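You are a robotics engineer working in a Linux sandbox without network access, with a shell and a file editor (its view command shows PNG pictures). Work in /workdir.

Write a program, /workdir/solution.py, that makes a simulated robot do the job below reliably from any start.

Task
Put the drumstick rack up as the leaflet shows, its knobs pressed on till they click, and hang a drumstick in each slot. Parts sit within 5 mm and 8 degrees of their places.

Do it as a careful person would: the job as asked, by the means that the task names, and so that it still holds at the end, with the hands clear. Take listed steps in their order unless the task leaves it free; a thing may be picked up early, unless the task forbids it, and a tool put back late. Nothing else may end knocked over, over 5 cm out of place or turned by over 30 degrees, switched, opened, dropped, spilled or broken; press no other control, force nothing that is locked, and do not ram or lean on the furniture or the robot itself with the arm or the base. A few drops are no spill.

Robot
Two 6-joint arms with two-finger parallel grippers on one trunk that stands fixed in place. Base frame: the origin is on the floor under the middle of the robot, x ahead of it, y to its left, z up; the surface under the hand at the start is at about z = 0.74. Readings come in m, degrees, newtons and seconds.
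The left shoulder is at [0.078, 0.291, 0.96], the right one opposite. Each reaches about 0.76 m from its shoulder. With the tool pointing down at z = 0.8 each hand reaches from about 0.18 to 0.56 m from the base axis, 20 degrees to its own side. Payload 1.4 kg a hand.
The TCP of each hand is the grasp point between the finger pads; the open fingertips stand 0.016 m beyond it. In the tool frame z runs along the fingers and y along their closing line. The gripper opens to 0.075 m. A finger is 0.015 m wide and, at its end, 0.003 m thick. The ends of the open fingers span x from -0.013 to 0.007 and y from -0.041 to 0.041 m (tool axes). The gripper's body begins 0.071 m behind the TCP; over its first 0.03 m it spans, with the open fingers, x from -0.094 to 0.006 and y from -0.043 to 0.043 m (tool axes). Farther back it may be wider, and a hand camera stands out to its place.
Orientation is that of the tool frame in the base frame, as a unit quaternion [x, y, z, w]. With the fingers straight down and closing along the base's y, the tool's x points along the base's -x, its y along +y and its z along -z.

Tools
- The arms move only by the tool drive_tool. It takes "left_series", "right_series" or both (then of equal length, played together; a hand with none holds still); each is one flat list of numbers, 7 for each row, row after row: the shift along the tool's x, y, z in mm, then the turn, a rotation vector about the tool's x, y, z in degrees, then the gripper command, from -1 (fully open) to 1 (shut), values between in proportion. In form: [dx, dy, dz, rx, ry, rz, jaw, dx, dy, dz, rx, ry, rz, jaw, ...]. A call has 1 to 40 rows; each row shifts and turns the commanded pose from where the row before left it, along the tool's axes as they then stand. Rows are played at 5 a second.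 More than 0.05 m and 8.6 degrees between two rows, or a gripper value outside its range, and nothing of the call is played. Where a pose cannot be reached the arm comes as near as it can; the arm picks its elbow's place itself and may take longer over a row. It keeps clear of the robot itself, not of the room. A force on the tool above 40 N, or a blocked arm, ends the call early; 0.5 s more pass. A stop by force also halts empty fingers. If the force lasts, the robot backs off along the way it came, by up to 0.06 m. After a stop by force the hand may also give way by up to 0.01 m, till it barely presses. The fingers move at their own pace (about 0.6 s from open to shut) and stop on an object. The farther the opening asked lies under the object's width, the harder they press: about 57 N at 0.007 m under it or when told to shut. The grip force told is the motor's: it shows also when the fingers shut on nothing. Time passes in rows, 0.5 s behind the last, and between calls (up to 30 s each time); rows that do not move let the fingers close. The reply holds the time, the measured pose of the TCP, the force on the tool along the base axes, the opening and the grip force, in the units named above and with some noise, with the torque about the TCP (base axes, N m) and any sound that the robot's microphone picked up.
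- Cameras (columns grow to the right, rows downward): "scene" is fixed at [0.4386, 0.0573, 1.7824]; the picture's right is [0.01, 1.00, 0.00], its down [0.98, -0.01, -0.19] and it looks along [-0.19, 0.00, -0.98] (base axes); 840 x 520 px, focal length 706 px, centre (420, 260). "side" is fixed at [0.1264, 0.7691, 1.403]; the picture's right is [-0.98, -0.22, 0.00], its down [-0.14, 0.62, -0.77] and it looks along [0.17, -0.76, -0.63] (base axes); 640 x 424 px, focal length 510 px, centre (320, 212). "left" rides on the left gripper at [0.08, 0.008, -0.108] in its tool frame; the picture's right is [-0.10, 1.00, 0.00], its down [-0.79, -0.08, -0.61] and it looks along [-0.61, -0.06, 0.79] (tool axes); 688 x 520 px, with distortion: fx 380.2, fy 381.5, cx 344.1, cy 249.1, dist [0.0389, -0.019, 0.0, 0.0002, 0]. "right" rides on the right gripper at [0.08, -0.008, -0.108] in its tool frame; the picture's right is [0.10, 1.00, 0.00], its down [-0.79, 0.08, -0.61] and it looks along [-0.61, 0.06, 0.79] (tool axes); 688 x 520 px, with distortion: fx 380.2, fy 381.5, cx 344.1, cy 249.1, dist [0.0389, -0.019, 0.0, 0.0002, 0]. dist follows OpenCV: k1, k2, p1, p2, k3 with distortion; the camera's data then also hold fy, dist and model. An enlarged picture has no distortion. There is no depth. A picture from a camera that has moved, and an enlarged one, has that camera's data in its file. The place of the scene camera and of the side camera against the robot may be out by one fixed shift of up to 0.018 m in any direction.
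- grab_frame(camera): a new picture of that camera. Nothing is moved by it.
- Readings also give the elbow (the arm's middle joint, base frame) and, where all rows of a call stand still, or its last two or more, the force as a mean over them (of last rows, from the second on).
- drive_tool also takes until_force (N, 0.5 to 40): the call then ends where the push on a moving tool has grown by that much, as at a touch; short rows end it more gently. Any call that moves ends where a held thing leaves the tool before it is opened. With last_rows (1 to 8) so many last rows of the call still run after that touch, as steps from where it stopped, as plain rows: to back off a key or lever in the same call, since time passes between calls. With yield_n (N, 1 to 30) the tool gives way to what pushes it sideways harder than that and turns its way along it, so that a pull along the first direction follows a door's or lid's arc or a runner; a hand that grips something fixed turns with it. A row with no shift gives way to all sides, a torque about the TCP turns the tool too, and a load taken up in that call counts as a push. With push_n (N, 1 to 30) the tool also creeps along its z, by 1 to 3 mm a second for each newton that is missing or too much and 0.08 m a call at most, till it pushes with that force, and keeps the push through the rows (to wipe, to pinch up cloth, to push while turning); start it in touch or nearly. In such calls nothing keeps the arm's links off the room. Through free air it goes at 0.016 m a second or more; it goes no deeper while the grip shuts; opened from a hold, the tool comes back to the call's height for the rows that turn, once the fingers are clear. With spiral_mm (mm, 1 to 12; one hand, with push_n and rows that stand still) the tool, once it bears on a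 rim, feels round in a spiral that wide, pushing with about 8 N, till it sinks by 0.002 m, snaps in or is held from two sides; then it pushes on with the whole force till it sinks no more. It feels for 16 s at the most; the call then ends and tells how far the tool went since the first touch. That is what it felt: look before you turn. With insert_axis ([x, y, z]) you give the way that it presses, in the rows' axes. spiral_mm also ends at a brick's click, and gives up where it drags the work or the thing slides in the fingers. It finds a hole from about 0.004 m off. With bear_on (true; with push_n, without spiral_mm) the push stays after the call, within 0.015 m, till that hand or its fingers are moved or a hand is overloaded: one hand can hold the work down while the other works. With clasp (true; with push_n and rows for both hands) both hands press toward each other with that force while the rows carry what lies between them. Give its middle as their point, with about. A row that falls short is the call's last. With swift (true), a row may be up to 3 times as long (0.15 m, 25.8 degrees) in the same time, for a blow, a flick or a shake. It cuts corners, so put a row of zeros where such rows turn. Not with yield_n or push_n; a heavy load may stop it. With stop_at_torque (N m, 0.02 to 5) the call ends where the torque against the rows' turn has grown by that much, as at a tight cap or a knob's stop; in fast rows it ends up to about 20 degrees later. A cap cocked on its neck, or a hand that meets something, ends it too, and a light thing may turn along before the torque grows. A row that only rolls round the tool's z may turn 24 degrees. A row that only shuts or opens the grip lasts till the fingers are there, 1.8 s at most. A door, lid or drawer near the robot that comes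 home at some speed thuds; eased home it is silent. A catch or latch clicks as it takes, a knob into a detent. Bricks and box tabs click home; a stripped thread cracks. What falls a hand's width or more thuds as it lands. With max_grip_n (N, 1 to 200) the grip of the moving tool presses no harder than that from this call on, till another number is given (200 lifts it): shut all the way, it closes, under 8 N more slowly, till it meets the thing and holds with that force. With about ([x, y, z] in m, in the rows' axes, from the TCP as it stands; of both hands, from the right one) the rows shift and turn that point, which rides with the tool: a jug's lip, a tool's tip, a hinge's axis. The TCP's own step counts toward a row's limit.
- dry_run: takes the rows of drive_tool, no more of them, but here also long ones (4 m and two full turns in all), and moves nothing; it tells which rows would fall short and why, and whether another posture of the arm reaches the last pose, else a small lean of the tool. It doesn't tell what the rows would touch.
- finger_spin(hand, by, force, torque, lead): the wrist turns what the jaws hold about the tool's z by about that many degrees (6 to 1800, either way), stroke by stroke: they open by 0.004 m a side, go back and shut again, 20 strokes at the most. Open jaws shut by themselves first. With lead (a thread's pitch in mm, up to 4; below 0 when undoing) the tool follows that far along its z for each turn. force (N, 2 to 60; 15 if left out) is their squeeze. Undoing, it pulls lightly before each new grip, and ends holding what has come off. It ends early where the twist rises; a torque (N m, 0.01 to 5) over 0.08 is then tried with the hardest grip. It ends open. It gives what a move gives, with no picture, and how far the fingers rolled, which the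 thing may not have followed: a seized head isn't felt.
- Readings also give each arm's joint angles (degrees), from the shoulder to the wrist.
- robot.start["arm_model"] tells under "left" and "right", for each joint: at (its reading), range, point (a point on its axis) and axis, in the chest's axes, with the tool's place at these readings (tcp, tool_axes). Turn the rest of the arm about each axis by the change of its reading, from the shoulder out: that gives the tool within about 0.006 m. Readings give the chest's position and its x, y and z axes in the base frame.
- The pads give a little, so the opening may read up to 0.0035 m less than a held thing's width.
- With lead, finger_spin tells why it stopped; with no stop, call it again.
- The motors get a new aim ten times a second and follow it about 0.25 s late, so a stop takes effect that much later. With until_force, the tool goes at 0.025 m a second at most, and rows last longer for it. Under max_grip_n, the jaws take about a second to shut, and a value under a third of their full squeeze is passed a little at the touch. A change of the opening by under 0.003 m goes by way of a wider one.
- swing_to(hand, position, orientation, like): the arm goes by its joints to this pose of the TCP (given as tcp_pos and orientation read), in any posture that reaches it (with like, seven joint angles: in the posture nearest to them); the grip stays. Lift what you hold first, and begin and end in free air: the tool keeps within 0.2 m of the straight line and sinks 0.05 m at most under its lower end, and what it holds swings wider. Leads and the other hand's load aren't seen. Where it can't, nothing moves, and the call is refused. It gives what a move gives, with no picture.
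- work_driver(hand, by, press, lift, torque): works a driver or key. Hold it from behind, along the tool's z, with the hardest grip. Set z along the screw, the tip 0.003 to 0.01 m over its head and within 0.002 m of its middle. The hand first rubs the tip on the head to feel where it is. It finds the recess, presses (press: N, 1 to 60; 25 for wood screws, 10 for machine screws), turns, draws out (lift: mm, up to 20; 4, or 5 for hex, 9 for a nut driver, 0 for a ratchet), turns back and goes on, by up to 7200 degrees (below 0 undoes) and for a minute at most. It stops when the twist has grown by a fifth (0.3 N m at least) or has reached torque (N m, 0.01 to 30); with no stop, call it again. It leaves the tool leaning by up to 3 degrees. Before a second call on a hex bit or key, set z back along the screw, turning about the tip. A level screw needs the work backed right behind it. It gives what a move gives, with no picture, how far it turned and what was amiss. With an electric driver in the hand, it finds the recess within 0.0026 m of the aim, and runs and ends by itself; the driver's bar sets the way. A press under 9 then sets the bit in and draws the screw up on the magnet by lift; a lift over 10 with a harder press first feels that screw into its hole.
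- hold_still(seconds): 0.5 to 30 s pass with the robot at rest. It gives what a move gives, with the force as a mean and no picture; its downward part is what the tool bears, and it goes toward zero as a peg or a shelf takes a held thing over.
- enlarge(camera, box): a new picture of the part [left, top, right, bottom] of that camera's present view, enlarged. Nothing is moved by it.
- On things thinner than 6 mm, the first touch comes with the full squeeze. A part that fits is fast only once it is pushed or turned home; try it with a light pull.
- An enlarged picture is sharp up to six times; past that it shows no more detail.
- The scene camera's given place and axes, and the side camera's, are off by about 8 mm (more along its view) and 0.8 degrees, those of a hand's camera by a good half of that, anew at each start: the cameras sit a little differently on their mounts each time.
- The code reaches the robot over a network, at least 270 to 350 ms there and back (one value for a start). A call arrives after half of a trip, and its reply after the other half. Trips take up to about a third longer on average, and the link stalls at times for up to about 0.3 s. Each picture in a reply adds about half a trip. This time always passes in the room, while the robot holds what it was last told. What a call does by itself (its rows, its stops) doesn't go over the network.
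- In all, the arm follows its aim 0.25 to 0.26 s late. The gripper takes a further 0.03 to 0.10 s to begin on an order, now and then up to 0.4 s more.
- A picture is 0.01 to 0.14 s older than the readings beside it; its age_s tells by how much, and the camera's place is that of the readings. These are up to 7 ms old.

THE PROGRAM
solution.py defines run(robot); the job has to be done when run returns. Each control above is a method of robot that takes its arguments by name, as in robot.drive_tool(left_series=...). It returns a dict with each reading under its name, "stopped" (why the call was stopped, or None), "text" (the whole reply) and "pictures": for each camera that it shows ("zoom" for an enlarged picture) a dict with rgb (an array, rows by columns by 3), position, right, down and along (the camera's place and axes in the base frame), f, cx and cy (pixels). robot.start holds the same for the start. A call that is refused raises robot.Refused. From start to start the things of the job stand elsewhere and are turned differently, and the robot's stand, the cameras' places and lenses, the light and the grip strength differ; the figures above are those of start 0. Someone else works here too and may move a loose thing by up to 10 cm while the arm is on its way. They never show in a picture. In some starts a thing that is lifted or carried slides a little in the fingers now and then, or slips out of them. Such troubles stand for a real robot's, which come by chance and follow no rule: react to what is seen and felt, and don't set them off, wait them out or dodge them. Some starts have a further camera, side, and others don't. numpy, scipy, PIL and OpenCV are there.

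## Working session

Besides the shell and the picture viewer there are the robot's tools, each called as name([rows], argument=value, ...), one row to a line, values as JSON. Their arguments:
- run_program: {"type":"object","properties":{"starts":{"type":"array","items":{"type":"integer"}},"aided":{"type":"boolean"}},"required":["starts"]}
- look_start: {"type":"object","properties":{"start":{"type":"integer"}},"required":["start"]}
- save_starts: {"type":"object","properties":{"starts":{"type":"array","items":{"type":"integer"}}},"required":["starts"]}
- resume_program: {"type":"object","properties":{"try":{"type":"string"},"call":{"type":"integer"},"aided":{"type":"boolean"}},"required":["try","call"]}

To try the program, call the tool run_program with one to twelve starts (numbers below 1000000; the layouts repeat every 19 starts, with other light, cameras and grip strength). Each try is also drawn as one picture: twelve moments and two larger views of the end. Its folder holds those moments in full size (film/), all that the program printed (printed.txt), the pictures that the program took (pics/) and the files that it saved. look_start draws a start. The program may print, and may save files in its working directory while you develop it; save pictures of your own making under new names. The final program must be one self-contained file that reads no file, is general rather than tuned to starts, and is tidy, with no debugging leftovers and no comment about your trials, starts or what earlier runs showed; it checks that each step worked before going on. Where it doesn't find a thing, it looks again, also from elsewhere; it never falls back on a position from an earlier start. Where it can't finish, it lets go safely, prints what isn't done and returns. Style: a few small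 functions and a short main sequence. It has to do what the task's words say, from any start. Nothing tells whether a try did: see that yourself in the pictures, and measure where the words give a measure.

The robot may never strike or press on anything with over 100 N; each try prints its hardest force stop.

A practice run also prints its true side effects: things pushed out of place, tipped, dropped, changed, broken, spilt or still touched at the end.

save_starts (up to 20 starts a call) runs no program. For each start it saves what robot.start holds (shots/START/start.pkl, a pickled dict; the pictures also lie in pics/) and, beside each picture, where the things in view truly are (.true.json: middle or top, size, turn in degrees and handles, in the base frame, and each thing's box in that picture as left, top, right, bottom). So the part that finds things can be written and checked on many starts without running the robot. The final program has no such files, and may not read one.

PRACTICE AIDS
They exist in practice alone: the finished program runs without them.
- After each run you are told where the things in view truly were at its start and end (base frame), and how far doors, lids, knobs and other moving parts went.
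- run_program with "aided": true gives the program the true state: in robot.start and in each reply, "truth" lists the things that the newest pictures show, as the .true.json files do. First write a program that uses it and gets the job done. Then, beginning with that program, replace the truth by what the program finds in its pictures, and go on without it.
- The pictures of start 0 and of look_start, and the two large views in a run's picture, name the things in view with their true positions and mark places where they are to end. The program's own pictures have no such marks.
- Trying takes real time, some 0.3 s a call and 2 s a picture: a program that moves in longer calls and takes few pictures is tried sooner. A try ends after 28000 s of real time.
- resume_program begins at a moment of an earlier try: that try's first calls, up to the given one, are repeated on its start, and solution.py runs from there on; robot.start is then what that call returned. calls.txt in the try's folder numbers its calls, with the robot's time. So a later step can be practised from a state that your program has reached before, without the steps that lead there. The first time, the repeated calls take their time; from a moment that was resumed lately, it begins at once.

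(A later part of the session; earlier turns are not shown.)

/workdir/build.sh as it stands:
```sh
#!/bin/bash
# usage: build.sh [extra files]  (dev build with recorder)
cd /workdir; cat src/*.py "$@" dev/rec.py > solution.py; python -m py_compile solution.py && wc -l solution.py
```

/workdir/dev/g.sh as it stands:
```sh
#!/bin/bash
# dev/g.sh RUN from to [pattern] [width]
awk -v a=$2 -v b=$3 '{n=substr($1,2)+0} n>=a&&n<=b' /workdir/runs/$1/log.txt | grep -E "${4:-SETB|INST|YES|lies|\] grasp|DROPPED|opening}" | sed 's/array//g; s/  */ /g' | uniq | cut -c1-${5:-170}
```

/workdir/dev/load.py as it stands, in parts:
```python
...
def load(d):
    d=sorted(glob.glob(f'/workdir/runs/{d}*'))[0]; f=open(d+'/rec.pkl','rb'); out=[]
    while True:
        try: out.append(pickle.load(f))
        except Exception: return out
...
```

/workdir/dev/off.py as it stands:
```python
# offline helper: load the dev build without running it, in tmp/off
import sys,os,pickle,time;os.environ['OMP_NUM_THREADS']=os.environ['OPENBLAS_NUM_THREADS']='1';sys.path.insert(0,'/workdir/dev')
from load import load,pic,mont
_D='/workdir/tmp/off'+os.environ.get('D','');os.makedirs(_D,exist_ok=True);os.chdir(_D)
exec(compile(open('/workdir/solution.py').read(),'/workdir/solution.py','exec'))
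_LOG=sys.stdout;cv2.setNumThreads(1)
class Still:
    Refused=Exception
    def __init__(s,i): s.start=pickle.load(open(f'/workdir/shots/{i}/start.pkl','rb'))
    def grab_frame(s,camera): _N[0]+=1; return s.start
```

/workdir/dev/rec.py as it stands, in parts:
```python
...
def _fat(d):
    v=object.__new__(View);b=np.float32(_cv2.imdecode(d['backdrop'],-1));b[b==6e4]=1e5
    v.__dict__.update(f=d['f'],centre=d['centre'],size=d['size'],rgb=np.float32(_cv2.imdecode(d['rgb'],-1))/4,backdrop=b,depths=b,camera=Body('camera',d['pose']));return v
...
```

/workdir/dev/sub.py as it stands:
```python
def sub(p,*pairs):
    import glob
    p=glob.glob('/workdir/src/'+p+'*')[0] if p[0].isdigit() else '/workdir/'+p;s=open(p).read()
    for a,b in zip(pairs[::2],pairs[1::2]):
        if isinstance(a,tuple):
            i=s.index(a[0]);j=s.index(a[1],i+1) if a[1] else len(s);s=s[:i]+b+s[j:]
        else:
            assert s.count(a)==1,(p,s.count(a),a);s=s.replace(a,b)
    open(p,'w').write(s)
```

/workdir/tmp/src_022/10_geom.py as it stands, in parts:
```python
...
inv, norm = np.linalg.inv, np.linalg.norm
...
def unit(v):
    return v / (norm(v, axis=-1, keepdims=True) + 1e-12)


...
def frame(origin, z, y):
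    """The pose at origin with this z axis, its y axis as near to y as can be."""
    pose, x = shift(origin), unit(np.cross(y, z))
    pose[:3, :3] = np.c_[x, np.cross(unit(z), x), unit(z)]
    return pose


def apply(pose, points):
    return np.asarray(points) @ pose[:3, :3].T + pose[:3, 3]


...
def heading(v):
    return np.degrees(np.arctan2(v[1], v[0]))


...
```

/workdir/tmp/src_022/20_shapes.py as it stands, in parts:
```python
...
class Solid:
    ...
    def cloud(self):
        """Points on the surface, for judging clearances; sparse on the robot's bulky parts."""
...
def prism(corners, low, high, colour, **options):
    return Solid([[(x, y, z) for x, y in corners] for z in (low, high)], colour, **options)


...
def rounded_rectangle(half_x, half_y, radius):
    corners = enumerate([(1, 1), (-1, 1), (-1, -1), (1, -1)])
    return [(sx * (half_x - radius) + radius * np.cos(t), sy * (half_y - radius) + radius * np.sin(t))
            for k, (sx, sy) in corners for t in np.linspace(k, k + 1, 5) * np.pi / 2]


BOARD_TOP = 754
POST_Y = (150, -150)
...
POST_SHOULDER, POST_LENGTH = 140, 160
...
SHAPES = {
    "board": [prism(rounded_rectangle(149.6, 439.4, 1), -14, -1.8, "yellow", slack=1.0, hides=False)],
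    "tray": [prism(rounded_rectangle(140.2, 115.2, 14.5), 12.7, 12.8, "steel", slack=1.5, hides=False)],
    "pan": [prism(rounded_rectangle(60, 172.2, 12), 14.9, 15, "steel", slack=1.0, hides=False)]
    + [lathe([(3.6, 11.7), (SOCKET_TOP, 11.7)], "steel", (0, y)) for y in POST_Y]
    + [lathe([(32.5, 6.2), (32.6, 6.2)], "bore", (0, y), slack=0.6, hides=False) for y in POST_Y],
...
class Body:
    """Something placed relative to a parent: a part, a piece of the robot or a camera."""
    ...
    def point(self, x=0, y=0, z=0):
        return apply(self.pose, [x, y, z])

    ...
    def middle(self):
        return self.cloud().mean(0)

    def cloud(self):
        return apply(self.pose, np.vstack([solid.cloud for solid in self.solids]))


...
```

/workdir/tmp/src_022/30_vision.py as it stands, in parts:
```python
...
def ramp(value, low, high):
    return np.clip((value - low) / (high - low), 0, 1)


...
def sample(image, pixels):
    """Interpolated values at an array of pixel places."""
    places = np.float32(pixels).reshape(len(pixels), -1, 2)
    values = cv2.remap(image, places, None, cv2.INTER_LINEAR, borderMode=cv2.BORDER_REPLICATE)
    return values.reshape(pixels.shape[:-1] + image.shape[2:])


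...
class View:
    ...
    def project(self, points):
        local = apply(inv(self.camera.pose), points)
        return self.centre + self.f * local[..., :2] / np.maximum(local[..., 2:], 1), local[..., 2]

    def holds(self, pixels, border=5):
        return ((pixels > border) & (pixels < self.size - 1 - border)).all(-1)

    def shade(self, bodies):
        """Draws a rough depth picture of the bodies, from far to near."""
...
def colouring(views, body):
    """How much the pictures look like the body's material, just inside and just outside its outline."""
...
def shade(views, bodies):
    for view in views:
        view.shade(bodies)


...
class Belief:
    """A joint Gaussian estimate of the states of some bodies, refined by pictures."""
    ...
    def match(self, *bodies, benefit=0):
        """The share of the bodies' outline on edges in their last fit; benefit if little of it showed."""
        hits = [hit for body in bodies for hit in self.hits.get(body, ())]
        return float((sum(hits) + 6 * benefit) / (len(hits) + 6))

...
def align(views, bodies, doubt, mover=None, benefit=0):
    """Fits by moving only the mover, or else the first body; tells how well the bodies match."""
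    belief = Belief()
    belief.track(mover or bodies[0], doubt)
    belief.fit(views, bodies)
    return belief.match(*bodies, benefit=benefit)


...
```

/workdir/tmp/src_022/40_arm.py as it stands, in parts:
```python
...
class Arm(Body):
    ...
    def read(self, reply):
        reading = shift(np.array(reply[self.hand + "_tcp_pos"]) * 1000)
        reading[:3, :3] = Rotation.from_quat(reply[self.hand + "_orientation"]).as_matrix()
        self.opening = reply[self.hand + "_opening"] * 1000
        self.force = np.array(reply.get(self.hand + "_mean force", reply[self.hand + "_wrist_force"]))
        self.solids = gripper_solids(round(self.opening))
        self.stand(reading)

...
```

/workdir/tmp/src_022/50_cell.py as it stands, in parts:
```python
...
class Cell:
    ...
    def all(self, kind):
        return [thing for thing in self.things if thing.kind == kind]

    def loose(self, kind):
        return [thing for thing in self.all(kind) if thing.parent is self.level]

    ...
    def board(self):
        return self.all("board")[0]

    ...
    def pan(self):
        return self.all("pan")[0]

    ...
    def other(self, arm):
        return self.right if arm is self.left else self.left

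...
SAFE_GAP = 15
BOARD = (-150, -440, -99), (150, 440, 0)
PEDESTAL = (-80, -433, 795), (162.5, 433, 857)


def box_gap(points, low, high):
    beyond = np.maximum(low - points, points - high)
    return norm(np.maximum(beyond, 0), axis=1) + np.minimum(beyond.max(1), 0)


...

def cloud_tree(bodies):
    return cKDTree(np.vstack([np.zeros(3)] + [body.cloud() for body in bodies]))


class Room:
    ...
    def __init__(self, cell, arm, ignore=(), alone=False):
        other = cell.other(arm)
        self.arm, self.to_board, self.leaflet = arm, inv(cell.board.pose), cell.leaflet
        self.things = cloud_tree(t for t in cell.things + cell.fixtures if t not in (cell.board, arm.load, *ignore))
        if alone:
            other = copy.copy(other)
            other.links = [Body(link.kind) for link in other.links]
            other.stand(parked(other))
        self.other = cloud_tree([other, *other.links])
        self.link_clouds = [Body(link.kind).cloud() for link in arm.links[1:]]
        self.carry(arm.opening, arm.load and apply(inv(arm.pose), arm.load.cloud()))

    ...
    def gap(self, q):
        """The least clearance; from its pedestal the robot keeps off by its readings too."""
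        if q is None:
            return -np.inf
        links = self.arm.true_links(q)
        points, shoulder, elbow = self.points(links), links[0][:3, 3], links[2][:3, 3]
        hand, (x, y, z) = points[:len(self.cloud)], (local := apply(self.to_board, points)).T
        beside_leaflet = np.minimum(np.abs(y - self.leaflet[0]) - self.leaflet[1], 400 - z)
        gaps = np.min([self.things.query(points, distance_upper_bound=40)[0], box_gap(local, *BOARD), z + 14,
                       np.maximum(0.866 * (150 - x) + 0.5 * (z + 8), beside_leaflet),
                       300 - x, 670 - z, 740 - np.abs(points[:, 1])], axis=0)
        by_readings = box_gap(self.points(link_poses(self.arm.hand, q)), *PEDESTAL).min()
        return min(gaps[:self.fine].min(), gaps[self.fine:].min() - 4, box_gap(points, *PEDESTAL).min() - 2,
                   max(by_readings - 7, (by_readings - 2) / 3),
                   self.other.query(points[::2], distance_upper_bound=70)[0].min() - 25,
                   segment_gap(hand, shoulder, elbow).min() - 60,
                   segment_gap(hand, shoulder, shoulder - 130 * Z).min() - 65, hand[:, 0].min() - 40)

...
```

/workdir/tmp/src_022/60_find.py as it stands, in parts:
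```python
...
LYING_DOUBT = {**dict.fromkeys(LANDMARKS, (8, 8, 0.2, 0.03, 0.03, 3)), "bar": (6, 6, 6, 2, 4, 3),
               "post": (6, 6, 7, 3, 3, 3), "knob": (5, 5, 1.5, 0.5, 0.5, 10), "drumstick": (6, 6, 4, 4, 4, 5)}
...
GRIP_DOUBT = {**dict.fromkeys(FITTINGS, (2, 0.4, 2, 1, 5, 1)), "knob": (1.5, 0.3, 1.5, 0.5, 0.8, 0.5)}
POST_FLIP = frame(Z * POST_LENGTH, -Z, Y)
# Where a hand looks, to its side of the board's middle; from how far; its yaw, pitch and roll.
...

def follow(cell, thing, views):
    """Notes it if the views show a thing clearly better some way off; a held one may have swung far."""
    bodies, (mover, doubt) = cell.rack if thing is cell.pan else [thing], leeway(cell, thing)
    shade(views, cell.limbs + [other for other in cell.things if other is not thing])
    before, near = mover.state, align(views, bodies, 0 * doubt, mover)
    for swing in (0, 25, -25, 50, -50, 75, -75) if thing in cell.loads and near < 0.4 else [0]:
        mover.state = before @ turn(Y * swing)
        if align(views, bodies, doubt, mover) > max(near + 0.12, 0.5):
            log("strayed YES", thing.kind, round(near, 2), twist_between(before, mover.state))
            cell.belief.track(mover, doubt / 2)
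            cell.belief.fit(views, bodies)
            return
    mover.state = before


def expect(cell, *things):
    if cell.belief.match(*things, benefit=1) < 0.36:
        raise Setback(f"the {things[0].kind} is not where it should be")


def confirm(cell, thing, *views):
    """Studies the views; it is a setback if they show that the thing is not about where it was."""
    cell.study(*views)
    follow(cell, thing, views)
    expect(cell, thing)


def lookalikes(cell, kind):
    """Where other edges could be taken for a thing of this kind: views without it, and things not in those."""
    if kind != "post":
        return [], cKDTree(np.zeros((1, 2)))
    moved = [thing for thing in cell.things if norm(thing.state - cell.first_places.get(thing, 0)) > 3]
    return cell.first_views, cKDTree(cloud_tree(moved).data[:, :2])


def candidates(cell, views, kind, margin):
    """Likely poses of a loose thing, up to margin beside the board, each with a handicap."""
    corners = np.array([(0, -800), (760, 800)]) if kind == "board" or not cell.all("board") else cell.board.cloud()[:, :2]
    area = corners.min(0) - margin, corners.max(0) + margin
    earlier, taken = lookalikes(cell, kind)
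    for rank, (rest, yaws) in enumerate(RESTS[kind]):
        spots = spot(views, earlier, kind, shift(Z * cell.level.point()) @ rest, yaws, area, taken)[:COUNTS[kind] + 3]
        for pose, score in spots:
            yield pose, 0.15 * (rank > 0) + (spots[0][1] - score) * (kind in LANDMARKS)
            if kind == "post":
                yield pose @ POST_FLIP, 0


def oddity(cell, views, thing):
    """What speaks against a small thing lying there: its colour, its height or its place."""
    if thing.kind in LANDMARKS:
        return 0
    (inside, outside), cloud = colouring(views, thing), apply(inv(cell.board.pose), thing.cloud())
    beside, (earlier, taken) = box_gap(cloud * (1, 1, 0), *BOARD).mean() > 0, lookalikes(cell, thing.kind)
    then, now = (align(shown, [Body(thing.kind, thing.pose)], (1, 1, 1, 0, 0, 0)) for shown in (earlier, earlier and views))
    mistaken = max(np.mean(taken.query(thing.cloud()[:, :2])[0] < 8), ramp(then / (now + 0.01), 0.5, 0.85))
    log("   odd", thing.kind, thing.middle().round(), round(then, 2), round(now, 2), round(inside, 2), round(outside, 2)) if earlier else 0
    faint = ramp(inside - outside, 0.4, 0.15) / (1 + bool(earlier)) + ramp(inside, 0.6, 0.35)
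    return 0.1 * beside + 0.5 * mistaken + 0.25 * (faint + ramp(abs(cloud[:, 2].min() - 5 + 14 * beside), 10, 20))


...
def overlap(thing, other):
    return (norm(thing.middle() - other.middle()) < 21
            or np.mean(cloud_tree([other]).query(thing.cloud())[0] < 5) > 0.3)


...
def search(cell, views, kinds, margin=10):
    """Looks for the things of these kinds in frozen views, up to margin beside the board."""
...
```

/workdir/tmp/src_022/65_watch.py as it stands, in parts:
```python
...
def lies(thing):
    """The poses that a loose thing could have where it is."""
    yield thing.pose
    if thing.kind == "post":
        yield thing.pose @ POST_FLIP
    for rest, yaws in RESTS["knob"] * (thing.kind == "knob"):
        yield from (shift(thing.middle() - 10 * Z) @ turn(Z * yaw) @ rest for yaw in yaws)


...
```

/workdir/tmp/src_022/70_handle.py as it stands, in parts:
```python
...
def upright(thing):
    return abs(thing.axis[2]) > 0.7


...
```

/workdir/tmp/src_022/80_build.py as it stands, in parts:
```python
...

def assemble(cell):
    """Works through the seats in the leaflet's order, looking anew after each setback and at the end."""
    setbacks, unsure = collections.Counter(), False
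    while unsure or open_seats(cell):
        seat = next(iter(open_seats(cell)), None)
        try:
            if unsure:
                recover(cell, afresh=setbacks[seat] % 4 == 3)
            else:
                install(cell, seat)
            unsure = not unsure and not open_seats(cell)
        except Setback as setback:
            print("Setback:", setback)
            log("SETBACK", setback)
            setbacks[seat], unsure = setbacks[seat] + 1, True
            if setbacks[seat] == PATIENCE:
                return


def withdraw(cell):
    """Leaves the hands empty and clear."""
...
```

View /workdir/tmp/a.png

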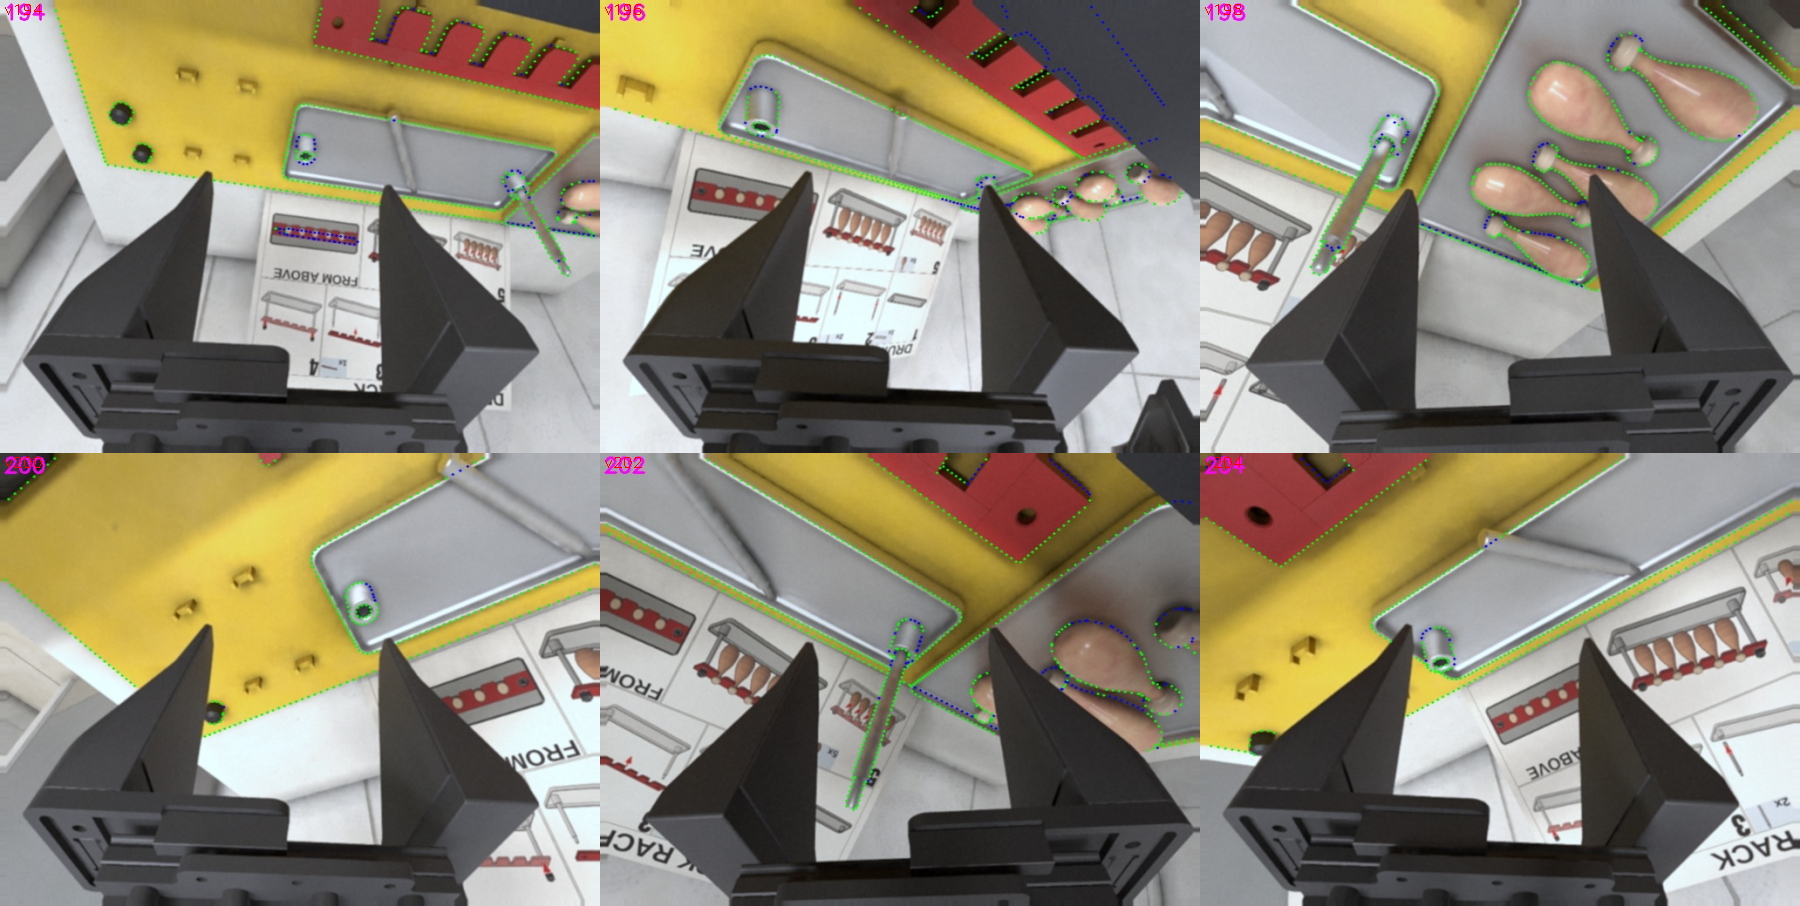

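```bash
cd /workdir && cat > tmp/e1.py <<'EOF'
exec(open('/workdir/dev/sub.py').read())
sub('20','''    "pan": [prism(rounded_rectangle(60, 172.2, 12), 14.9, 15, "steel", slack=1.0, hides=False)]
''','''    "pan": [prism(rounded_rectangle(60, 172.2, 12), 14.9, 15, "steel", slack=1.0, hides=False),
            prism(rounded_rectangle(56, 168.2, 8), 13.9, 14, "steel", slack=None, hides=False)]
''')
sub('50','''BOARD = (-150, -440, -99), (150, 440, 0)
''','''BOARD = (-150, -440, -99), (150, 440, 0)
FLOORS = {"board": BOARD, "pan": ((-60, -172, -99), (60, 172, 4)), "tray": ((-135, -110, -99), (135, 110, 2))}
''','''def cloud_tree(bodies):''','''def floors(cell):
    return [(inv(thing.pose), FLOORS[thing.kind]) for thing in cell.things if thing.kind in FLOORS]


def floor_gap(points, slabs):
    """How far points are from the table, the board and the floors of the pan and the tray."""
    gaps = [box_gap(apply(to_slab, points), *box) for to_slab, box in slabs]
    return np.min([*gaps, apply(slabs[0][0], points)[:, 2] + BOARD_THICK], axis=0)


def cloud_tree(bodies):''',
'''        self.arm, self.to_board, self.leaflet = arm, inv(cell.board.pose), cell.leaflet
''','''        self.arm, self.to_board, self.leaflet, self.floors = arm, inv(cell.board.pose), cell.leaflet, floors(cell)
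''','''        """The least clearance; from its pedestal the robot keeps off by its readings too."""''',
'''        """The least clearance. Fingers may brush a floor; from its pedestal the robot keeps off by its readings too."""''',
'''(local := apply(self.to_board, points)).T''','''apply(self.to_board, points).T''',
'''box_gap(local, *BOARD), z + 14,''','''floor_gap(points, self.floors) + 1.5,''')
sub('20','BOARD_TOP = 754','BOARD_TOP, BOARD_THICK = 754, 14','1), -14, -1.8, "yellow"','1), -BOARD_THICK, -1.8, "yellow"')
sub('60','POST_FLIP = frame(Z * POST_LENGTH, -Z, Y)','POST_FLIPS = [frame(Z * length, -Z, Y) for length in (POST_LENGTH, POST_SHOULDER)]',
'''            if kind == "post":
                yield pose @ POST_FLIP, 0
''','''            yield from ((pose @ flip, 0) for flip in POST_FLIPS * (kind == "post"))
''','- 5 + 14 * beside','- 5 + BOARD_THICK * beside',
'''    return (norm(thing.middle() - other.middle()) < 21
            or np.mean(cloud_tree([other]).query(thing.cloud())[0] < 5) > 0.3)''',
'''    apart, near = (9, 3.5) if thing.kind == "post" else (21, 5)
    return (norm(thing.middle() - other.middle()) < apart
            or np.mean(cloud_tree([other]).query(thing.cloud())[0] < near) > 0.3)''',
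'''def confirm(cell, thing, *views):''','''def ground(cell, post):
    """Raises those ends of a loose post that seem to have sunk into what it lies on."""
    ends = apply(post.pose, np.outer((0, POST_SHOULDER), Z))
    ends += np.outer(np.maximum(6 - floor_gap(ends, floors(cell)), 0), Z)
    post.state = inv(post.parent.pose) @ frame(ends[0], ends[1] - ends[0], post.pose[:3, 1])


def confirm(cell, thing, *views):''',
'''    follow(cell, thing, views)
    expect(cell, thing)
''','''    follow(cell, thing, views)
    expect(cell, thing)
    for post in cell.loose("post"):
        ground(cell, post)
''')
sub('65','''    if thing.kind == "post":
        yield thing.pose @ POST_FLIP
''','''    yield from (thing.pose @ flip for flip in POST_FLIPS * (thing.kind == "post"))
''')
EOF
python tmp/e1.py && ./build.sh && cat > tmp/srch.py <<'EOF'
exec(open('/workdir/dev/off.py').read())
import glob
_LOG=open(os.devnull,'w')
def cell_from(f):
    d=os.path.dirname(f);vs,fs,things,level,margin,truth=pickle.load(open(f,'rb'))
    def V(file,pose):
        v=_fat(pickle.load(open(d+'/'+file,'rb')));v.camera.state=pose;return v
    c=object.__new__(Cell);c.level=Body('level',level);c.arms=[];c.misses=[];c.fitted=set();c.belief=Belief()
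    c.things=[Body(k,inv(level)@p,c.level) for k,p in things]
    for t in c.all('post'):
        if upright(t): t.state,t.parent=inv(c.pan.pose)@t.pose,c.pan
    c.first_places={t:t.state for t in c.things};c.first_views=[V(*x) for x in fs]
    T={tuple(t['centre']):t for t in truth if t['name']=='rack post'}
    return c,[V(*x) for x in vs],margin,list(T.values())
if __name__=='__main__':
  for f in sys.argv[1:]:
    c,views,margin,T=cell_from('/workdir/'+f)
    c.things=[t for t in c.things if t.kind!='post'];shade(views+c.first_views,c.things)
    print(f[9:],len(views),[(np.round(np.array(t['centre'])*1000).tolist(),t['yaw'],t.get('tilt')) for t in T])
    out=[]
    for pose,h in candidates(c,views,'post',margin):
        t=Body('post',pose);m=align(views,[t],LYING_DOUBT['post'])
        i,o=colouring(views,t);then=align(c.first_views,[Body('post',t.pose)],(1,1,1,0,0,0))
        e=min((t.point(0,0,80)-np.array(x['centre'])*1000 for x in T),key=norm,default=np.full(3,99))
        out.append((m-then,'   m %.2f then %.2f in %.2f out %.2f score %.2f %s %s'%(m,then,i,o,m-oddity(c,views,t),t.middle().round().tolist(),'TRUE %s hd %.0f'%(e.round().tolist(),heading(t.axis)) if norm(e)<25 else '')))
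    for _,s in sorted(out,reverse=True):
        if _>.2: print(s)
EOF
ls runs/022_*/search_*.pkl | wc -l; ls runs/022_*/search_*.pkl | sed 's/runs.022_start//; s/search_//; s/.pkl//' | tr '\n' ' '; time python tmp/srch.py runs/022_start158/search_{196,204}.pkl
```

```text
1988 solution.py
107
150/106 150/110 150/114 150/118 150/138 150/142 150/146 150/150 150/221 150/49 150/74 150/78 150/82 150/86 151/51 151/55 151/59 151/89 151/93 152/185 152/189 152/249 152/51 152/76 152/80 152/84 152/88 153/179 153/224 153/226 153/49 153/74 154/157 154/201 154/205 154/209 154/244 154/248 154/252 154/50 154/75 155/245 155/49 155/53 155/79 155/83 156/202 156/206 156/210 156/237 156/241 156/245 156/249 156/46 156/73 156/77 156/81 157/229 157/233 157/281 157/285 157/289 157/49 157/53 157/78 157/82 157/86 157/90 158/134 158/196 158/200 158/204 158/212 158/214 158/218 158/222 158/230 158/232 158/236 158/240 158/248 158/250 158/254 158/258 158/266 158/268 158/272 158/276 158/50 158/52 158/77 158/79 158/83 158/87 159/157 159/161 159/165 159/191 159/195 159/199 159/203 159/49 159/53 159/57 159/83 159/87 159/91 start158/search_196.pkl 4 [([361.0, 52.0, 770.0], -13.0, 96), ([370.0, 220.0, 838.0], 16.0, 0)]
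   m 0.51 then 0.11 in 0.99 out 0.93 score 0.38 [359.0, 53.0, 770.0] TRUE [2.0, 4.0, 0.0] hd 36
   m 0.50 then 0.10 in 0.99 out 0.93 score 0.37 [365.0, 55.0, 769.0] TRUE [0.0, 0.0, -1.0] hd -144
   m 0.44 then 0.06 in 0.83 out 0.82 score 0.32 [351.0, 47.0, 764.0] TRUE [-13.0, -8.0, -6.0] hd -144
   m 0.45 then 0.18 in 1.00 out 0.98 score 0.22 [349.0, -407.0, 753.0] 
   m 0.39 then 0.14 in 1.00 out 0.98 score 0.08 [364.0, -398.0, 765.0] 
   m 0.43 then 0.21 in 1.00 out 0.98 score 0.20 [377.0, -407.0, 752.0] 
start158/search_204.pkl 8 [([361.0, 52.0, 770.0], -13.0, 96), ([370.0, 220.0, 838.0], 16.0, 0)]
   m 0.50 then 0.11 in 0.99 out 0.95 score 0.38 [363.0, 53.0, 767.0] TRUE [5.0, 4.0, -3.0] hd 37
   m 0.48 then 0.10 in 1.00 out 0.96 score 0.35 [366.0, 58.0, 770.0] TRUE [2.0, 4.0, -0.0] hd -144
   m 0.38 then 0.02 in 1.00 out 0.95 score -0.06 [476.0, -523.0, 773.0] 
   m 0.46 then 0.10 in 1.00 out 0.96 score 0.33 [365.0, 58.0, 770.0] TRUE [1.0, 3.0, 0.0] hd -144
   m 0.25 then 0.01 in 1.00 out 0.96 score -0.15 [461.0, -509.0, 769.0] 
   m 0.23 then 0.03 in 1.00 out 0.95 score -0.13 [465.0, -516.0, 766.0] 
real	0m10.022s
user	0m9.631s
sys	0m0.200s
```

```bash
cd /workdir && cat > tmp/prof.py <<'EOF'
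__name__='x';exec(open('/workdir/tmp/srch.py').read())
rows=[]
for f,mid in (('runs/022_start158/search_204.pkl',(363,53)),('runs/022_start151/search_93.pkl',None)):
    c,views,margin,T=cell_from('/workdir/'+f)
    c.things=[t for t in c.things if t.kind!='post'];shade(views+c.first_views,c.things)
    best=[]
    print([(x['centre'],x['yaw'],x.get('tilt')) for x in T],c.pan.point())
    for pose,h in candidates(c,views,'post',margin):
        t=Body('post',pose);m=align(views,[t],LYING_DOUBT['post'])
        if box_gap(apply(inv(c.pan.pose),[t.middle()])*(1,1,0),*FLOORS['pan'])<0: best.append((m,t))
    if not best: continue
    m,t=max(best,key=lambda e:e[0]);print(m,t.middle(),t.axis)
    for v in views:
        u=unit(np.cross(t.axis,t.middle()-v.camera.point()))
        g=t.point()+np.arange(-15,175,.25)[None,:,None]*t.axis+np.arange(-16,16,.25)[:,None,None]*u
        px,d=v.project(g);im=sample(v.rgb,px)*v.holds(px)[...,None]
        im=np.clip((im-np.median(im))*2+128,0,255).astype('u1').copy()
        for y in (40,88): im[y,::8]=(255,0,0)
        rows.append(im)
if len(rows)%2: rows.append(rows[0]*0)
cv2.imwrite('/workdir/tmp/a.png',np.vstack([np.hstack(rows[i:i+2]) for i in range(0,len(rows),2)])[...,::-1])
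EOF
python tmp/prof.py
```

```text
[([0.361, 0.052, 0.77], -13.0, 96), ([0.37, 0.22, 0.838], 16.0, 0)] [367.69  70.26 753.78]
0.502904560223629 [362.79  53.21 767.43] [ 0.8   0.6  -0.04]
[([0.384, -0.122, 0.773], 97.0, 98), ([0.425, 0.031, 0.764], -39.0, 90)] [417.72  20.36 755.29]
0.5982461603115248 [ 377.78 -122.29  774.45] [ 0.95  0.27 -0.14]
```

View /workdir/tmp/a.png

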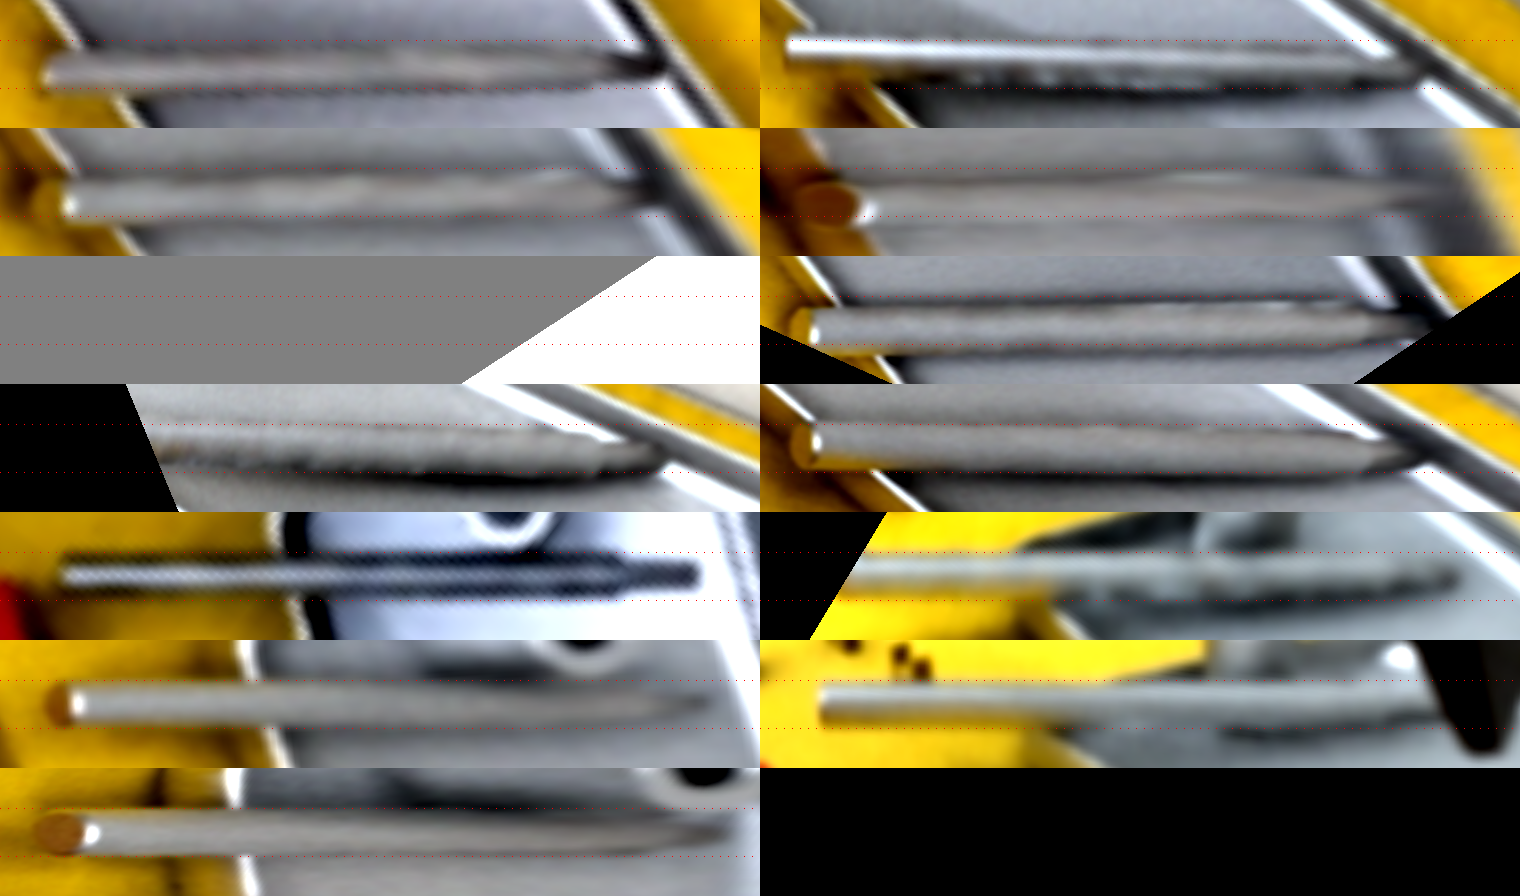

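```bash
cd /workdir && ls runs/022_*/search_*.pkl | grep -vE '158/search_2[3-9]' > tmp/list.txt; (head -44 tmp/list.txt | xargs python tmp/srch.py > tmp/s1.txt &  tail -n +45 tmp/list.txt | xargs python tmp/srch.py > tmp/s2.txt; wait); cat > tmp/st.py <<'EOF'
import re,numpy as np
cur=None;D={}
for l in open('/workdir/tmp/s1.txt').read().splitlines()+open('/workdir/tmp/s2.txt').read().splitlines():
    if l.startswith('start'): cur=l.split()[0][5:].replace('search_','').replace('.pkl','');D[cur]=[]
    else:
        m,t,i,o,s=map(float,re.findall(r'(?:m|then|in|out|score) (-?\d\.\d+)',l));p=eval(re.search(r'\[.*?\]',l).group())
        D[cur].append((m,t,i,o,s,p,'TRUE' in l))
for k,v in D.items():
    T={};
    for e in v:
        if e[-1]:
            key=next((q for q in T if np.hypot(q[0]-e[5][0],q[1]-e[5][1])<30),tuple(e[5]));T[key]=max(T.get(key,e),e,key=lambda e:e[4])
    F=max((e for e in v if not e[-1]),key=lambda e:e[4],default=None)
    f=lambda e:'%.2f/%.2f/%.1f→%.2f'%(e[0],e[1],e[2]-e[3],e[4])
    if any(e[4]<.62 for e in T.values()) or (F and F[4]>.3): print(k,*[f(e) for e in T.values() if e[4]<.62],'| F',F and f(F),F and F[5])
EOF
python tmp/st.py
```

```text
150/106 | F 0.57/0.02/0.2→0.47 [355.0, -176.0, 763.0]
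150/110 0.49/0.02/0.3→0.44 | F 0.48/0.28/0.2→0.18 [208.0, 393.0, 765.0]
150/114 0.57/0.03/0.3→0.52 | F None None
150/118 0.49/0.02/0.3→0.42 | F None None
150/138 0.59/0.03/0.3→0.56 | F 0.51/0.02/0.2→0.42 [355.0, -176.0, 762.0]
150/142 0.51/0.02/0.3→0.47 | F 0.49/0.29/0.2→0.11 [208.0, 389.0, 767.0]
150/146 0.50/0.02/0.3→0.43 | F None None
150/150 0.54/0.03/0.3→0.48 | F None None
150/49 0.61/0.03/0.7→0.61 | F 0.43/0.16/0.4→0.18 [342.0, -397.0, 768.0]
150/74 | F 0.64/0.03/0.2→0.56 [355.0, -175.0, 762.0]
150/78 0.59/0.04/0.3→0.56 | F 0.54/0.31/0.2→0.15 [208.0, 398.0, 767.0]
150/82 0.55/0.03/0.3→0.49 | F None None
150/86 0.53/0.02/0.3→0.47 | F None None
151/51 0.65/0.06/0.0→0.52 0.56/0.00/0.6→0.56 | F 0.45/0.20/0.3→0.14 [474.0, -296.0, 801.0]
151/55 0.57/0.12/0.0→0.44 | F 0.66/0.21/0.0→0.44 [168.0, -47.0, 761.0]
151/59 0.56/0.07/0.0→0.44 0.56/0.07/0.0→0.43 | F 0.66/0.23/0.0→0.44 [168.0, -47.0, 761.0]
151/89 0.65/0.09/0.0→0.52 0.52/0.08/0.2→0.43 | F 0.48/0.14/0.3→0.18 [479.0, -204.0, 798.0]
151/93 0.60/0.09/0.3→0.54 0.56/0.11/0.0→0.43 | F 0.65/0.06/0.0→0.40 [169.0, -47.0, 764.0]
152/185 0.53/0.09/0.5→0.53 | F 0.47/0.08/0.4→0.47 [310.0, 45.0, 775.0]
152/189 0.59/0.04/0.5→0.59 | F None None
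152/249 | F 0.54/0.28/0.1→0.42 [369.0, -130.0, 766.0]
152/76 0.53/0.07/0.1→0.40 | F None None
152/80 0.53/0.07/0.1→0.41 | F None None
152/84 0.46/0.07/0.1→0.33 | F None None
152/88 0.56/0.07/0.1→0.44 | F 0.44/0.20/0.1→0.22 [250.0, 608.0, 760.0]
153/179 | F 0.65/0.21/0.2→0.56 [174.0, 22.0, 767.0]
153/224 0.53/0.02/0.5→0.53 | F 0.71/0.16/0.3→0.35 [166.0, -30.0, 770.0]
153/49 | F 0.72/0.13/0.3→0.36 [165.0, 9.0, 769.0]
153/74 | F 0.73/0.19/0.3→0.36 [165.0, 18.0, 769.0]
154/157 0.58/0.01/0.7→0.58 | F 0.63/0.42/0.4→0.26 [522.0, 86.0, 758.0]
154/201 0.58/0.03/0.3→0.53 | F 0.49/0.04/0.3→0.43 [395.0, -72.0, 769.0]
154/205 0.50/0.04/0.3→0.46 | F 0.47/0.05/0.3→0.43 [387.0, -74.0, 780.0]
154/209 0.59/0.04/0.3→0.56 | F 0.52/0.05/0.3→0.48 [389.0, -69.0, 778.0]
154/244 0.62/0.21/0.3→0.48 | F 0.38/0.10/0.1→0.14 [471.0, -55.0, 766.0]
154/248 0.68/0.20/0.2→0.58 | F 0.32/0.12/0.2→0.05 [476.0, -79.0, 775.0]
154/252 0.41/0.12/0.2→0.30 | F 0.38/0.10/0.1→0.16 [469.0, -62.0, 765.0]
154/50 0.55/0.01/0.6→0.55 | F None None
154/75 0.59/0.01/0.7→0.59 | F None None
155/245 0.55/0.07/0.5→0.55 | F None None
155/49 0.66/0.06/0.2→0.56 | F None None
155/53 0.63/0.04/0.2→0.54 | F 0.63/0.00/0.1→0.26 [170.0, 361.0, 768.0]
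155/79 0.69/0.04/0.2→0.60 0.60/0.06/0.2→0.37 | F 0.69/0.06/0.2→0.36 [377.0, -128.0, 746.0]
155/83 0.66/0.04/0.2→0.56 | F 0.61/0.00/0.1→0.27 [170.0, 369.0, 767.0]
156/202 0.61/0.07/0.2→0.50 | F 0.39/0.14/0.3→0.08 [481.0, -209.0, 797.0]
156/206 0.54/0.07/0.2→0.45 | F 0.67/0.00/0.1→0.41 [168.0, 375.0, 764.0]
156/210 0.58/0.07/0.2→0.49 | F 0.66/0.00/0.1→0.36 [168.0, 378.0, 765.0]
156/237 0.61/0.10/0.1→0.48 | F 0.56/0.10/0.0→0.33 [459.0, -54.0, 766.0]
156/241 0.56/0.13/0.1→0.44 | F 0.67/0.05/0.1→0.42 [169.0, 315.0, 764.0]
156/245 0.52/0.11/0.1→0.40 | F 0.66/0.00/0.1→0.36 [168.0, 378.0, 765.0]
156/249 0.47/0.12/0.1→0.35 | F 0.66/0.00/0.1→0.36 [168.0, 378.0, 765.0]
156/46 0.61/0.00/0.6→0.61 | F None None
156/73 0.48/0.04/0.2→0.37 | F None None
156/77 0.53/0.04/0.2→0.45 | F 0.73/0.00/0.1→0.39 [168.0, -302.0, 766.0]
156/81 0.55/0.04/0.2→0.46 | F 0.73/0.00/0.1→0.38 [168.0, -302.0, 766.0]
157/229 0.49/0.00/0.6→0.49 | F 0.43/0.20/0.4→0.25 [344.0, -399.0, 766.0]
157/233 0.53/0.00/0.7→0.53 | F None None
157/281 0.45/0.10/0.5→0.45 | F 0.40/0.09/0.5→0.40 [362.0, -215.0, 773.0]
157/285 0.51/0.06/0.5→0.51 | F 0.44/0.05/0.5→0.44 [361.0, -214.0, 777.0]
157/289 0.57/0.06/0.5→0.57 | F None None
157/49 0.63/0.07/0.2→0.55 | F None None
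157/53 0.62/0.07/0.3→0.55 | F 0.33/0.08/0.1→0.20 [372.0, -170.0, 768.0]
157/78 0.63/0.07/0.2→0.54 0.48/0.03/0.2→0.37 | F 0.41/0.20/0.4→0.24 [432.0, -400.0, 765.0]
157/82 0.62/0.07/0.3→0.57 0.39/0.11/0.1→0.26 | F 0.52/0.07/0.3→0.47 [350.0, -161.0, 778.0]
157/86 0.63/0.08/0.3→0.57 0.53/0.02/0.2→0.41 | F 0.66/0.44/0.0→0.20 [170.0, 102.0, 758.0]
157/90 0.62/0.07/0.3→0.57 0.54/0.02/0.2→0.42 | F 0.45/0.15/0.0→-0.02 [574.0, -574.0, 775.0]
158/134 0.36/0.11/0.1→0.24 | F 0.74/0.35/0.2→0.55 [588.0, -16.0, 755.0]
158/196 0.51/0.11/0.1→0.38 | F 0.45/0.18/0.0→0.22 [349.0, -407.0, 753.0]
158/200 0.48/0.11/0.1→0.35 | F None None
158/204 0.50/0.11/0.0→0.38 | F 0.38/0.02/0.1→-0.06 [476.0, -523.0, 773.0]
158/212 0.58/0.07/0.0→0.45 | F None None
158/214 0.52/0.10/0.1→0.39 | F 0.44/0.20/0.0→0.22 [354.0, -407.0, 753.0]
158/218 0.47/0.10/0.1→0.35 | F None None
158/222 0.48/0.12/0.0→0.36 | F 0.37/0.12/0.1→-0.10 [484.0, -511.0, 778.0]
158/50 0.58/0.11/0.2→0.46 | F None None
158/52 0.63/0.11/0.2→0.50 | F 0.42/0.19/0.0→0.20 [346.0, -407.0, 752.0]
158/77 0.68/0.11/0.1→0.55 0.57/0.12/0.1→0.44 | F None None
158/79 0.67/0.10/0.2→0.54 0.53/0.11/0.1→0.40 | F 0.42/0.19/0.0→0.19 [346.0, -407.0, 752.0]
158/83 0.67/0.11/0.2→0.56 0.50/0.13/0.0→0.37 | F None None
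158/87 0.67/0.12/0.2→0.56 0.50/0.10/0.0→0.37 | F 0.44/0.11/0.1→-0.01 [483.0, -513.0, 776.0]
159/157 0.58/0.07/0.2→0.46 | F None None
159/161 0.53/0.07/0.2→0.42 | F 0.72/0.00/0.1→0.42 [168.0, 346.0, 766.0]
159/165 0.56/0.07/0.2→0.46 | F 0.74/0.00/0.1→0.46 [168.0, 347.0, 766.0]
159/191 0.60/0.09/0.2→0.50 | F 0.45/0.25/0.2→-0.05 [218.0, -211.0, 773.0]
159/195 0.53/0.08/0.2→0.43 | F 0.61/0.00/0.1→0.37 [168.0, 357.0, 764.0]
159/199 0.53/0.10/0.2→0.46 | F 0.63/0.00/0.1→0.38 [168.0, 357.0, 764.0]
159/203 0.53/0.10/0.2→0.46 | F 0.61/0.00/0.1→0.37 [168.0, 356.0, 764.0]
159/49 0.50/0.09/0.2→0.22 | F None None
159/53 0.52/0.05/0.2→0.43 | F 0.65/0.21/0.1→0.34 [168.0, 337.0, 767.0]
159/57 0.57/0.05/0.2→0.48 | F None None
159/83 0.61/0.06/0.2→0.50 | F 0.42/0.03/0.2→0.31 [359.0, 58.0, 770.0]
159/87 | F 0.55/0.06/0.2→0.44 [385.0, -39.0, 774.0]
159/91 0.61/0.06/0.2→0.52 | F 0.70/0.00/0.1→0.41 [168.0, 366.0, 765.0]
```

```bash
cd /workdir && cat > tmp/e1.py <<'EOF'
exec(open('/workdir/dev/sub.py').read())
sub('60','cKDTree(cloud_tree(moved).data[:, :2])','cKDTree(cloud_tree([cell.pedestal, *moved]).data[:, :2])',
'ramp(then / (now + 0.01), 0.5, 0.85))','ramp(then / (now + 0.01), 0.3, 0.85))',
'faint = ramp(inside - outside, 0.4, 0.15) / (1 + bool(earlier)) +','faint = ramp(inside - outside, 0.4, 0.15) * (beside or not earlier) +',
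'''    if cell.belief.match(*things, benefit=1) < 0.36:''','''    if cell.belief.match(*things, benefit=1) < (0.24 if things[0] in cell.loose("post") else 0.36):''')
sub('80','''        assemble(cell)
        withdraw(cell)
''','''        try:
            assemble(cell)
        finally:
            withdraw(cell)
''')
EOF
python tmp/e1.py && ./build.sh; dev/g.sh 022_start151 90 160 'SETB|DROPPED|lies|study|\] grasp [0-9]' 175 | sed 's/drum:[0-9.]* //g; s/L\[.*//' | head -50; cat tmp/rough.py
```

```text
1990 solution.py
[91 288s] study ['left'] boar:0.87 pan:0.83 tray:0.89 bar:0.90 post:0.42 knob:0.62 knob:0.57 
[93 293s] study ['right'] boar:0.48 pan:0.84 tray:0.79 bar:0.94 post:0.20 
[94 303s] grasp 2.6658962032225504 ('right', 'post', ([ 305.89, -142.89, 784.88])) (([ 0., 0., 90.]), 12, 16, 0, -8, 8.5, 0, 0, 0)
[96 324s] study ['scene'] boar:0.40 pan:0.61 bar:0.93 post:0.75 post:0.84 knob:0.72 
[98 330s] study ['right'] boar:0.65 pan:0.84 tray:0.78 bar:0.84 post:0.09 post:0.49 
[99 330s] lies post [(0.64, 98, 16), (0.44, 82, -164)] [-0.13 -0.06 0.12]
[99 330s] study ['right'] boar:0.68 pan:0.82 tray:0.79 bar:0.89 post:0.12 post:0.39 
[99 330s] grasp 2.4062247525807003 ('right', 'post', ([ 306.18, -143.01, 784.71])) (([ 0., 0., 90.]), 12, 16, 0, -8, 8.5, 0, 0, 0)
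[99 330s] grasp 11.619063293234918 ('right', 'post', ([ 306.18, -143.01, 784.71])) (([ 0., 0., 70.]), 12, 16, 0, 20, 8.5, 0, 0, 0)
[99 330s] grasp 10.181818181818182 ('right', 'post', ([ 306.18, -143.01, 784.71])) (([ 0., 0., 25.]), 12, 9, 0, 0, 11, 0, 0, 0)
[99 330s] grasp 7.290759922467176 ('right', 'post', ([ 306.18, -143.01, 784.71])) (([ 0., 0., 70.]), 12, 16, 0, 6, 12.5, 0, 0, 0)
[99 330s] grasp 4.051732219882649 ('right', 'post', ([ 318.57, -234.75, 761.49])) (([ 0., 0., 99.]), 12, 16, 0, -5, 12.5, 0, 0, 0)
[101 363s] study ['right'] boar:0.80 pan:0.90 tray:0.29 bar:0.70 post:0.33 post:0.71 
[103 366s] study ['right'] boar:0.82 pan:0.91 tray:0.12 bar:0.75 post:0.33 post:0.68 
[107 373s] study ['right'] boar:0.79 pan:0.90 tray:0.28 bar:0.73 post:0.34 post:0.67 
[109 379s] study ['right'] boar:0.87 pan:0.79 bar:0.78 post:0.23 post:0.84 
[114 392s] study ['scene'] boar:0.90 pan:0.76 bar:0.94 post:0.53 post:0.93 knob:0.71 knob:0.84 
[116 398s] study ['right'] boar:0.63 pan:0.78 tray:0.65 bar:0.87 post:0.12 post:0.67 
[117 398s] lies post [(0.8, 90, 90), (0.58, 91, -90)] [-1.25 -1.32 -1.43]
[117 398s] study ['right'] boar:0.67 pan:0.77 bar:0.87 post:0.10 post:0.59 
[117 398s] grasp 5.979443767673545 ('right', 'post', ([ 321.55, -234.01, 762.76])) (([ 0., 0., 99.]), 12, 16, 0, -8, 12.5, 0, 0, 0)
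[119 413s] study ['right'] boar:0.87 pan:0.87 bar:0.64 post:0.12 post:0.59 
[121 416s] study ['right'] boar:0.85 pan:0.84 bar:0.54 post:0.10 post:0.50 
[127 426s] study ['right'] boar:0.87 pan:0.86 bar:0.61 post:0.20 post:0.81 
[130 439s] study ['right'] post:0.80 
[134 448s] study ['right', 'left', 'left'] boar:0.90 pan:0.89 tray:0.95 post:0.24 post:0.62 
[138 454s] study ['right', 'left', 'left'] boar:0.77 pan:0.89 tray:0.96 post:0.73 
[142 460s] study ['right', 'left'] boar:0.74 pan:0.85 tray:0.94 post:0.70 
[149 469s] study ['right', 'left'] boar:0.77 pan:0.76 tray:0.94 post:0.68 
[153 474s] study ['left', 'right'] boar:0.81 pan:0.78 tray:0.94 post:0.74 
[156 485s] study ['scene'] pan:0.59 tray:0.40 bar:0.89 post:0.72 post:0.58 
[159 503s] study ['left'] boar:0.88 pan:0.87 tray:0.43 post:0.23 post:0.06 
[160 503s] lies post [(0.6, 90, -129), (0.58, 90, 51)] [-10.86 -13.6 7.49]
[160 503s] study ['left'] boar:0.91 pan:0.97 post:0.36 
[160 503s] grasp 8.736 ('left', 'post', ([461.91, 80. , 764.71])) (([ 0., 0., 99.]), 12, 16, 0, -5, 12.5, 0, 0, 0)
[160 503s] SETBACK no clear way for the arm
exec(open('/workdir/dev/cell.py').read())
_LOG=open('/dev/null','w')
pick=lambda c,a,t,g:print(a.hand,tuple(g));put_down=lambda c,a,p:print(p[0][:3,3],p[0][:3,2])
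for run_ in sys.argv[1:]:
    f=sorted(glob.glob(f'/workdir/runs/{run_}/cell_*.pkl'),key=lambda f:int(f.split('_')[-1][:-4]))[-2]
    c=cell_of(run_,int(f.split('_')[-1][:-4]));seat=open_seats(c)[0];t0=time.time()
    t=c.loose(seat.kind)[0];print(t.middle(),t.axis)
    for k in range(2):
        r=relay(c,t,seat.ways(c));print(r,'%.0fs'%(time.time()-t0),flush=True)
        if r: break
        c.misses.append((t.middle(),grasps(t)[0]))
```

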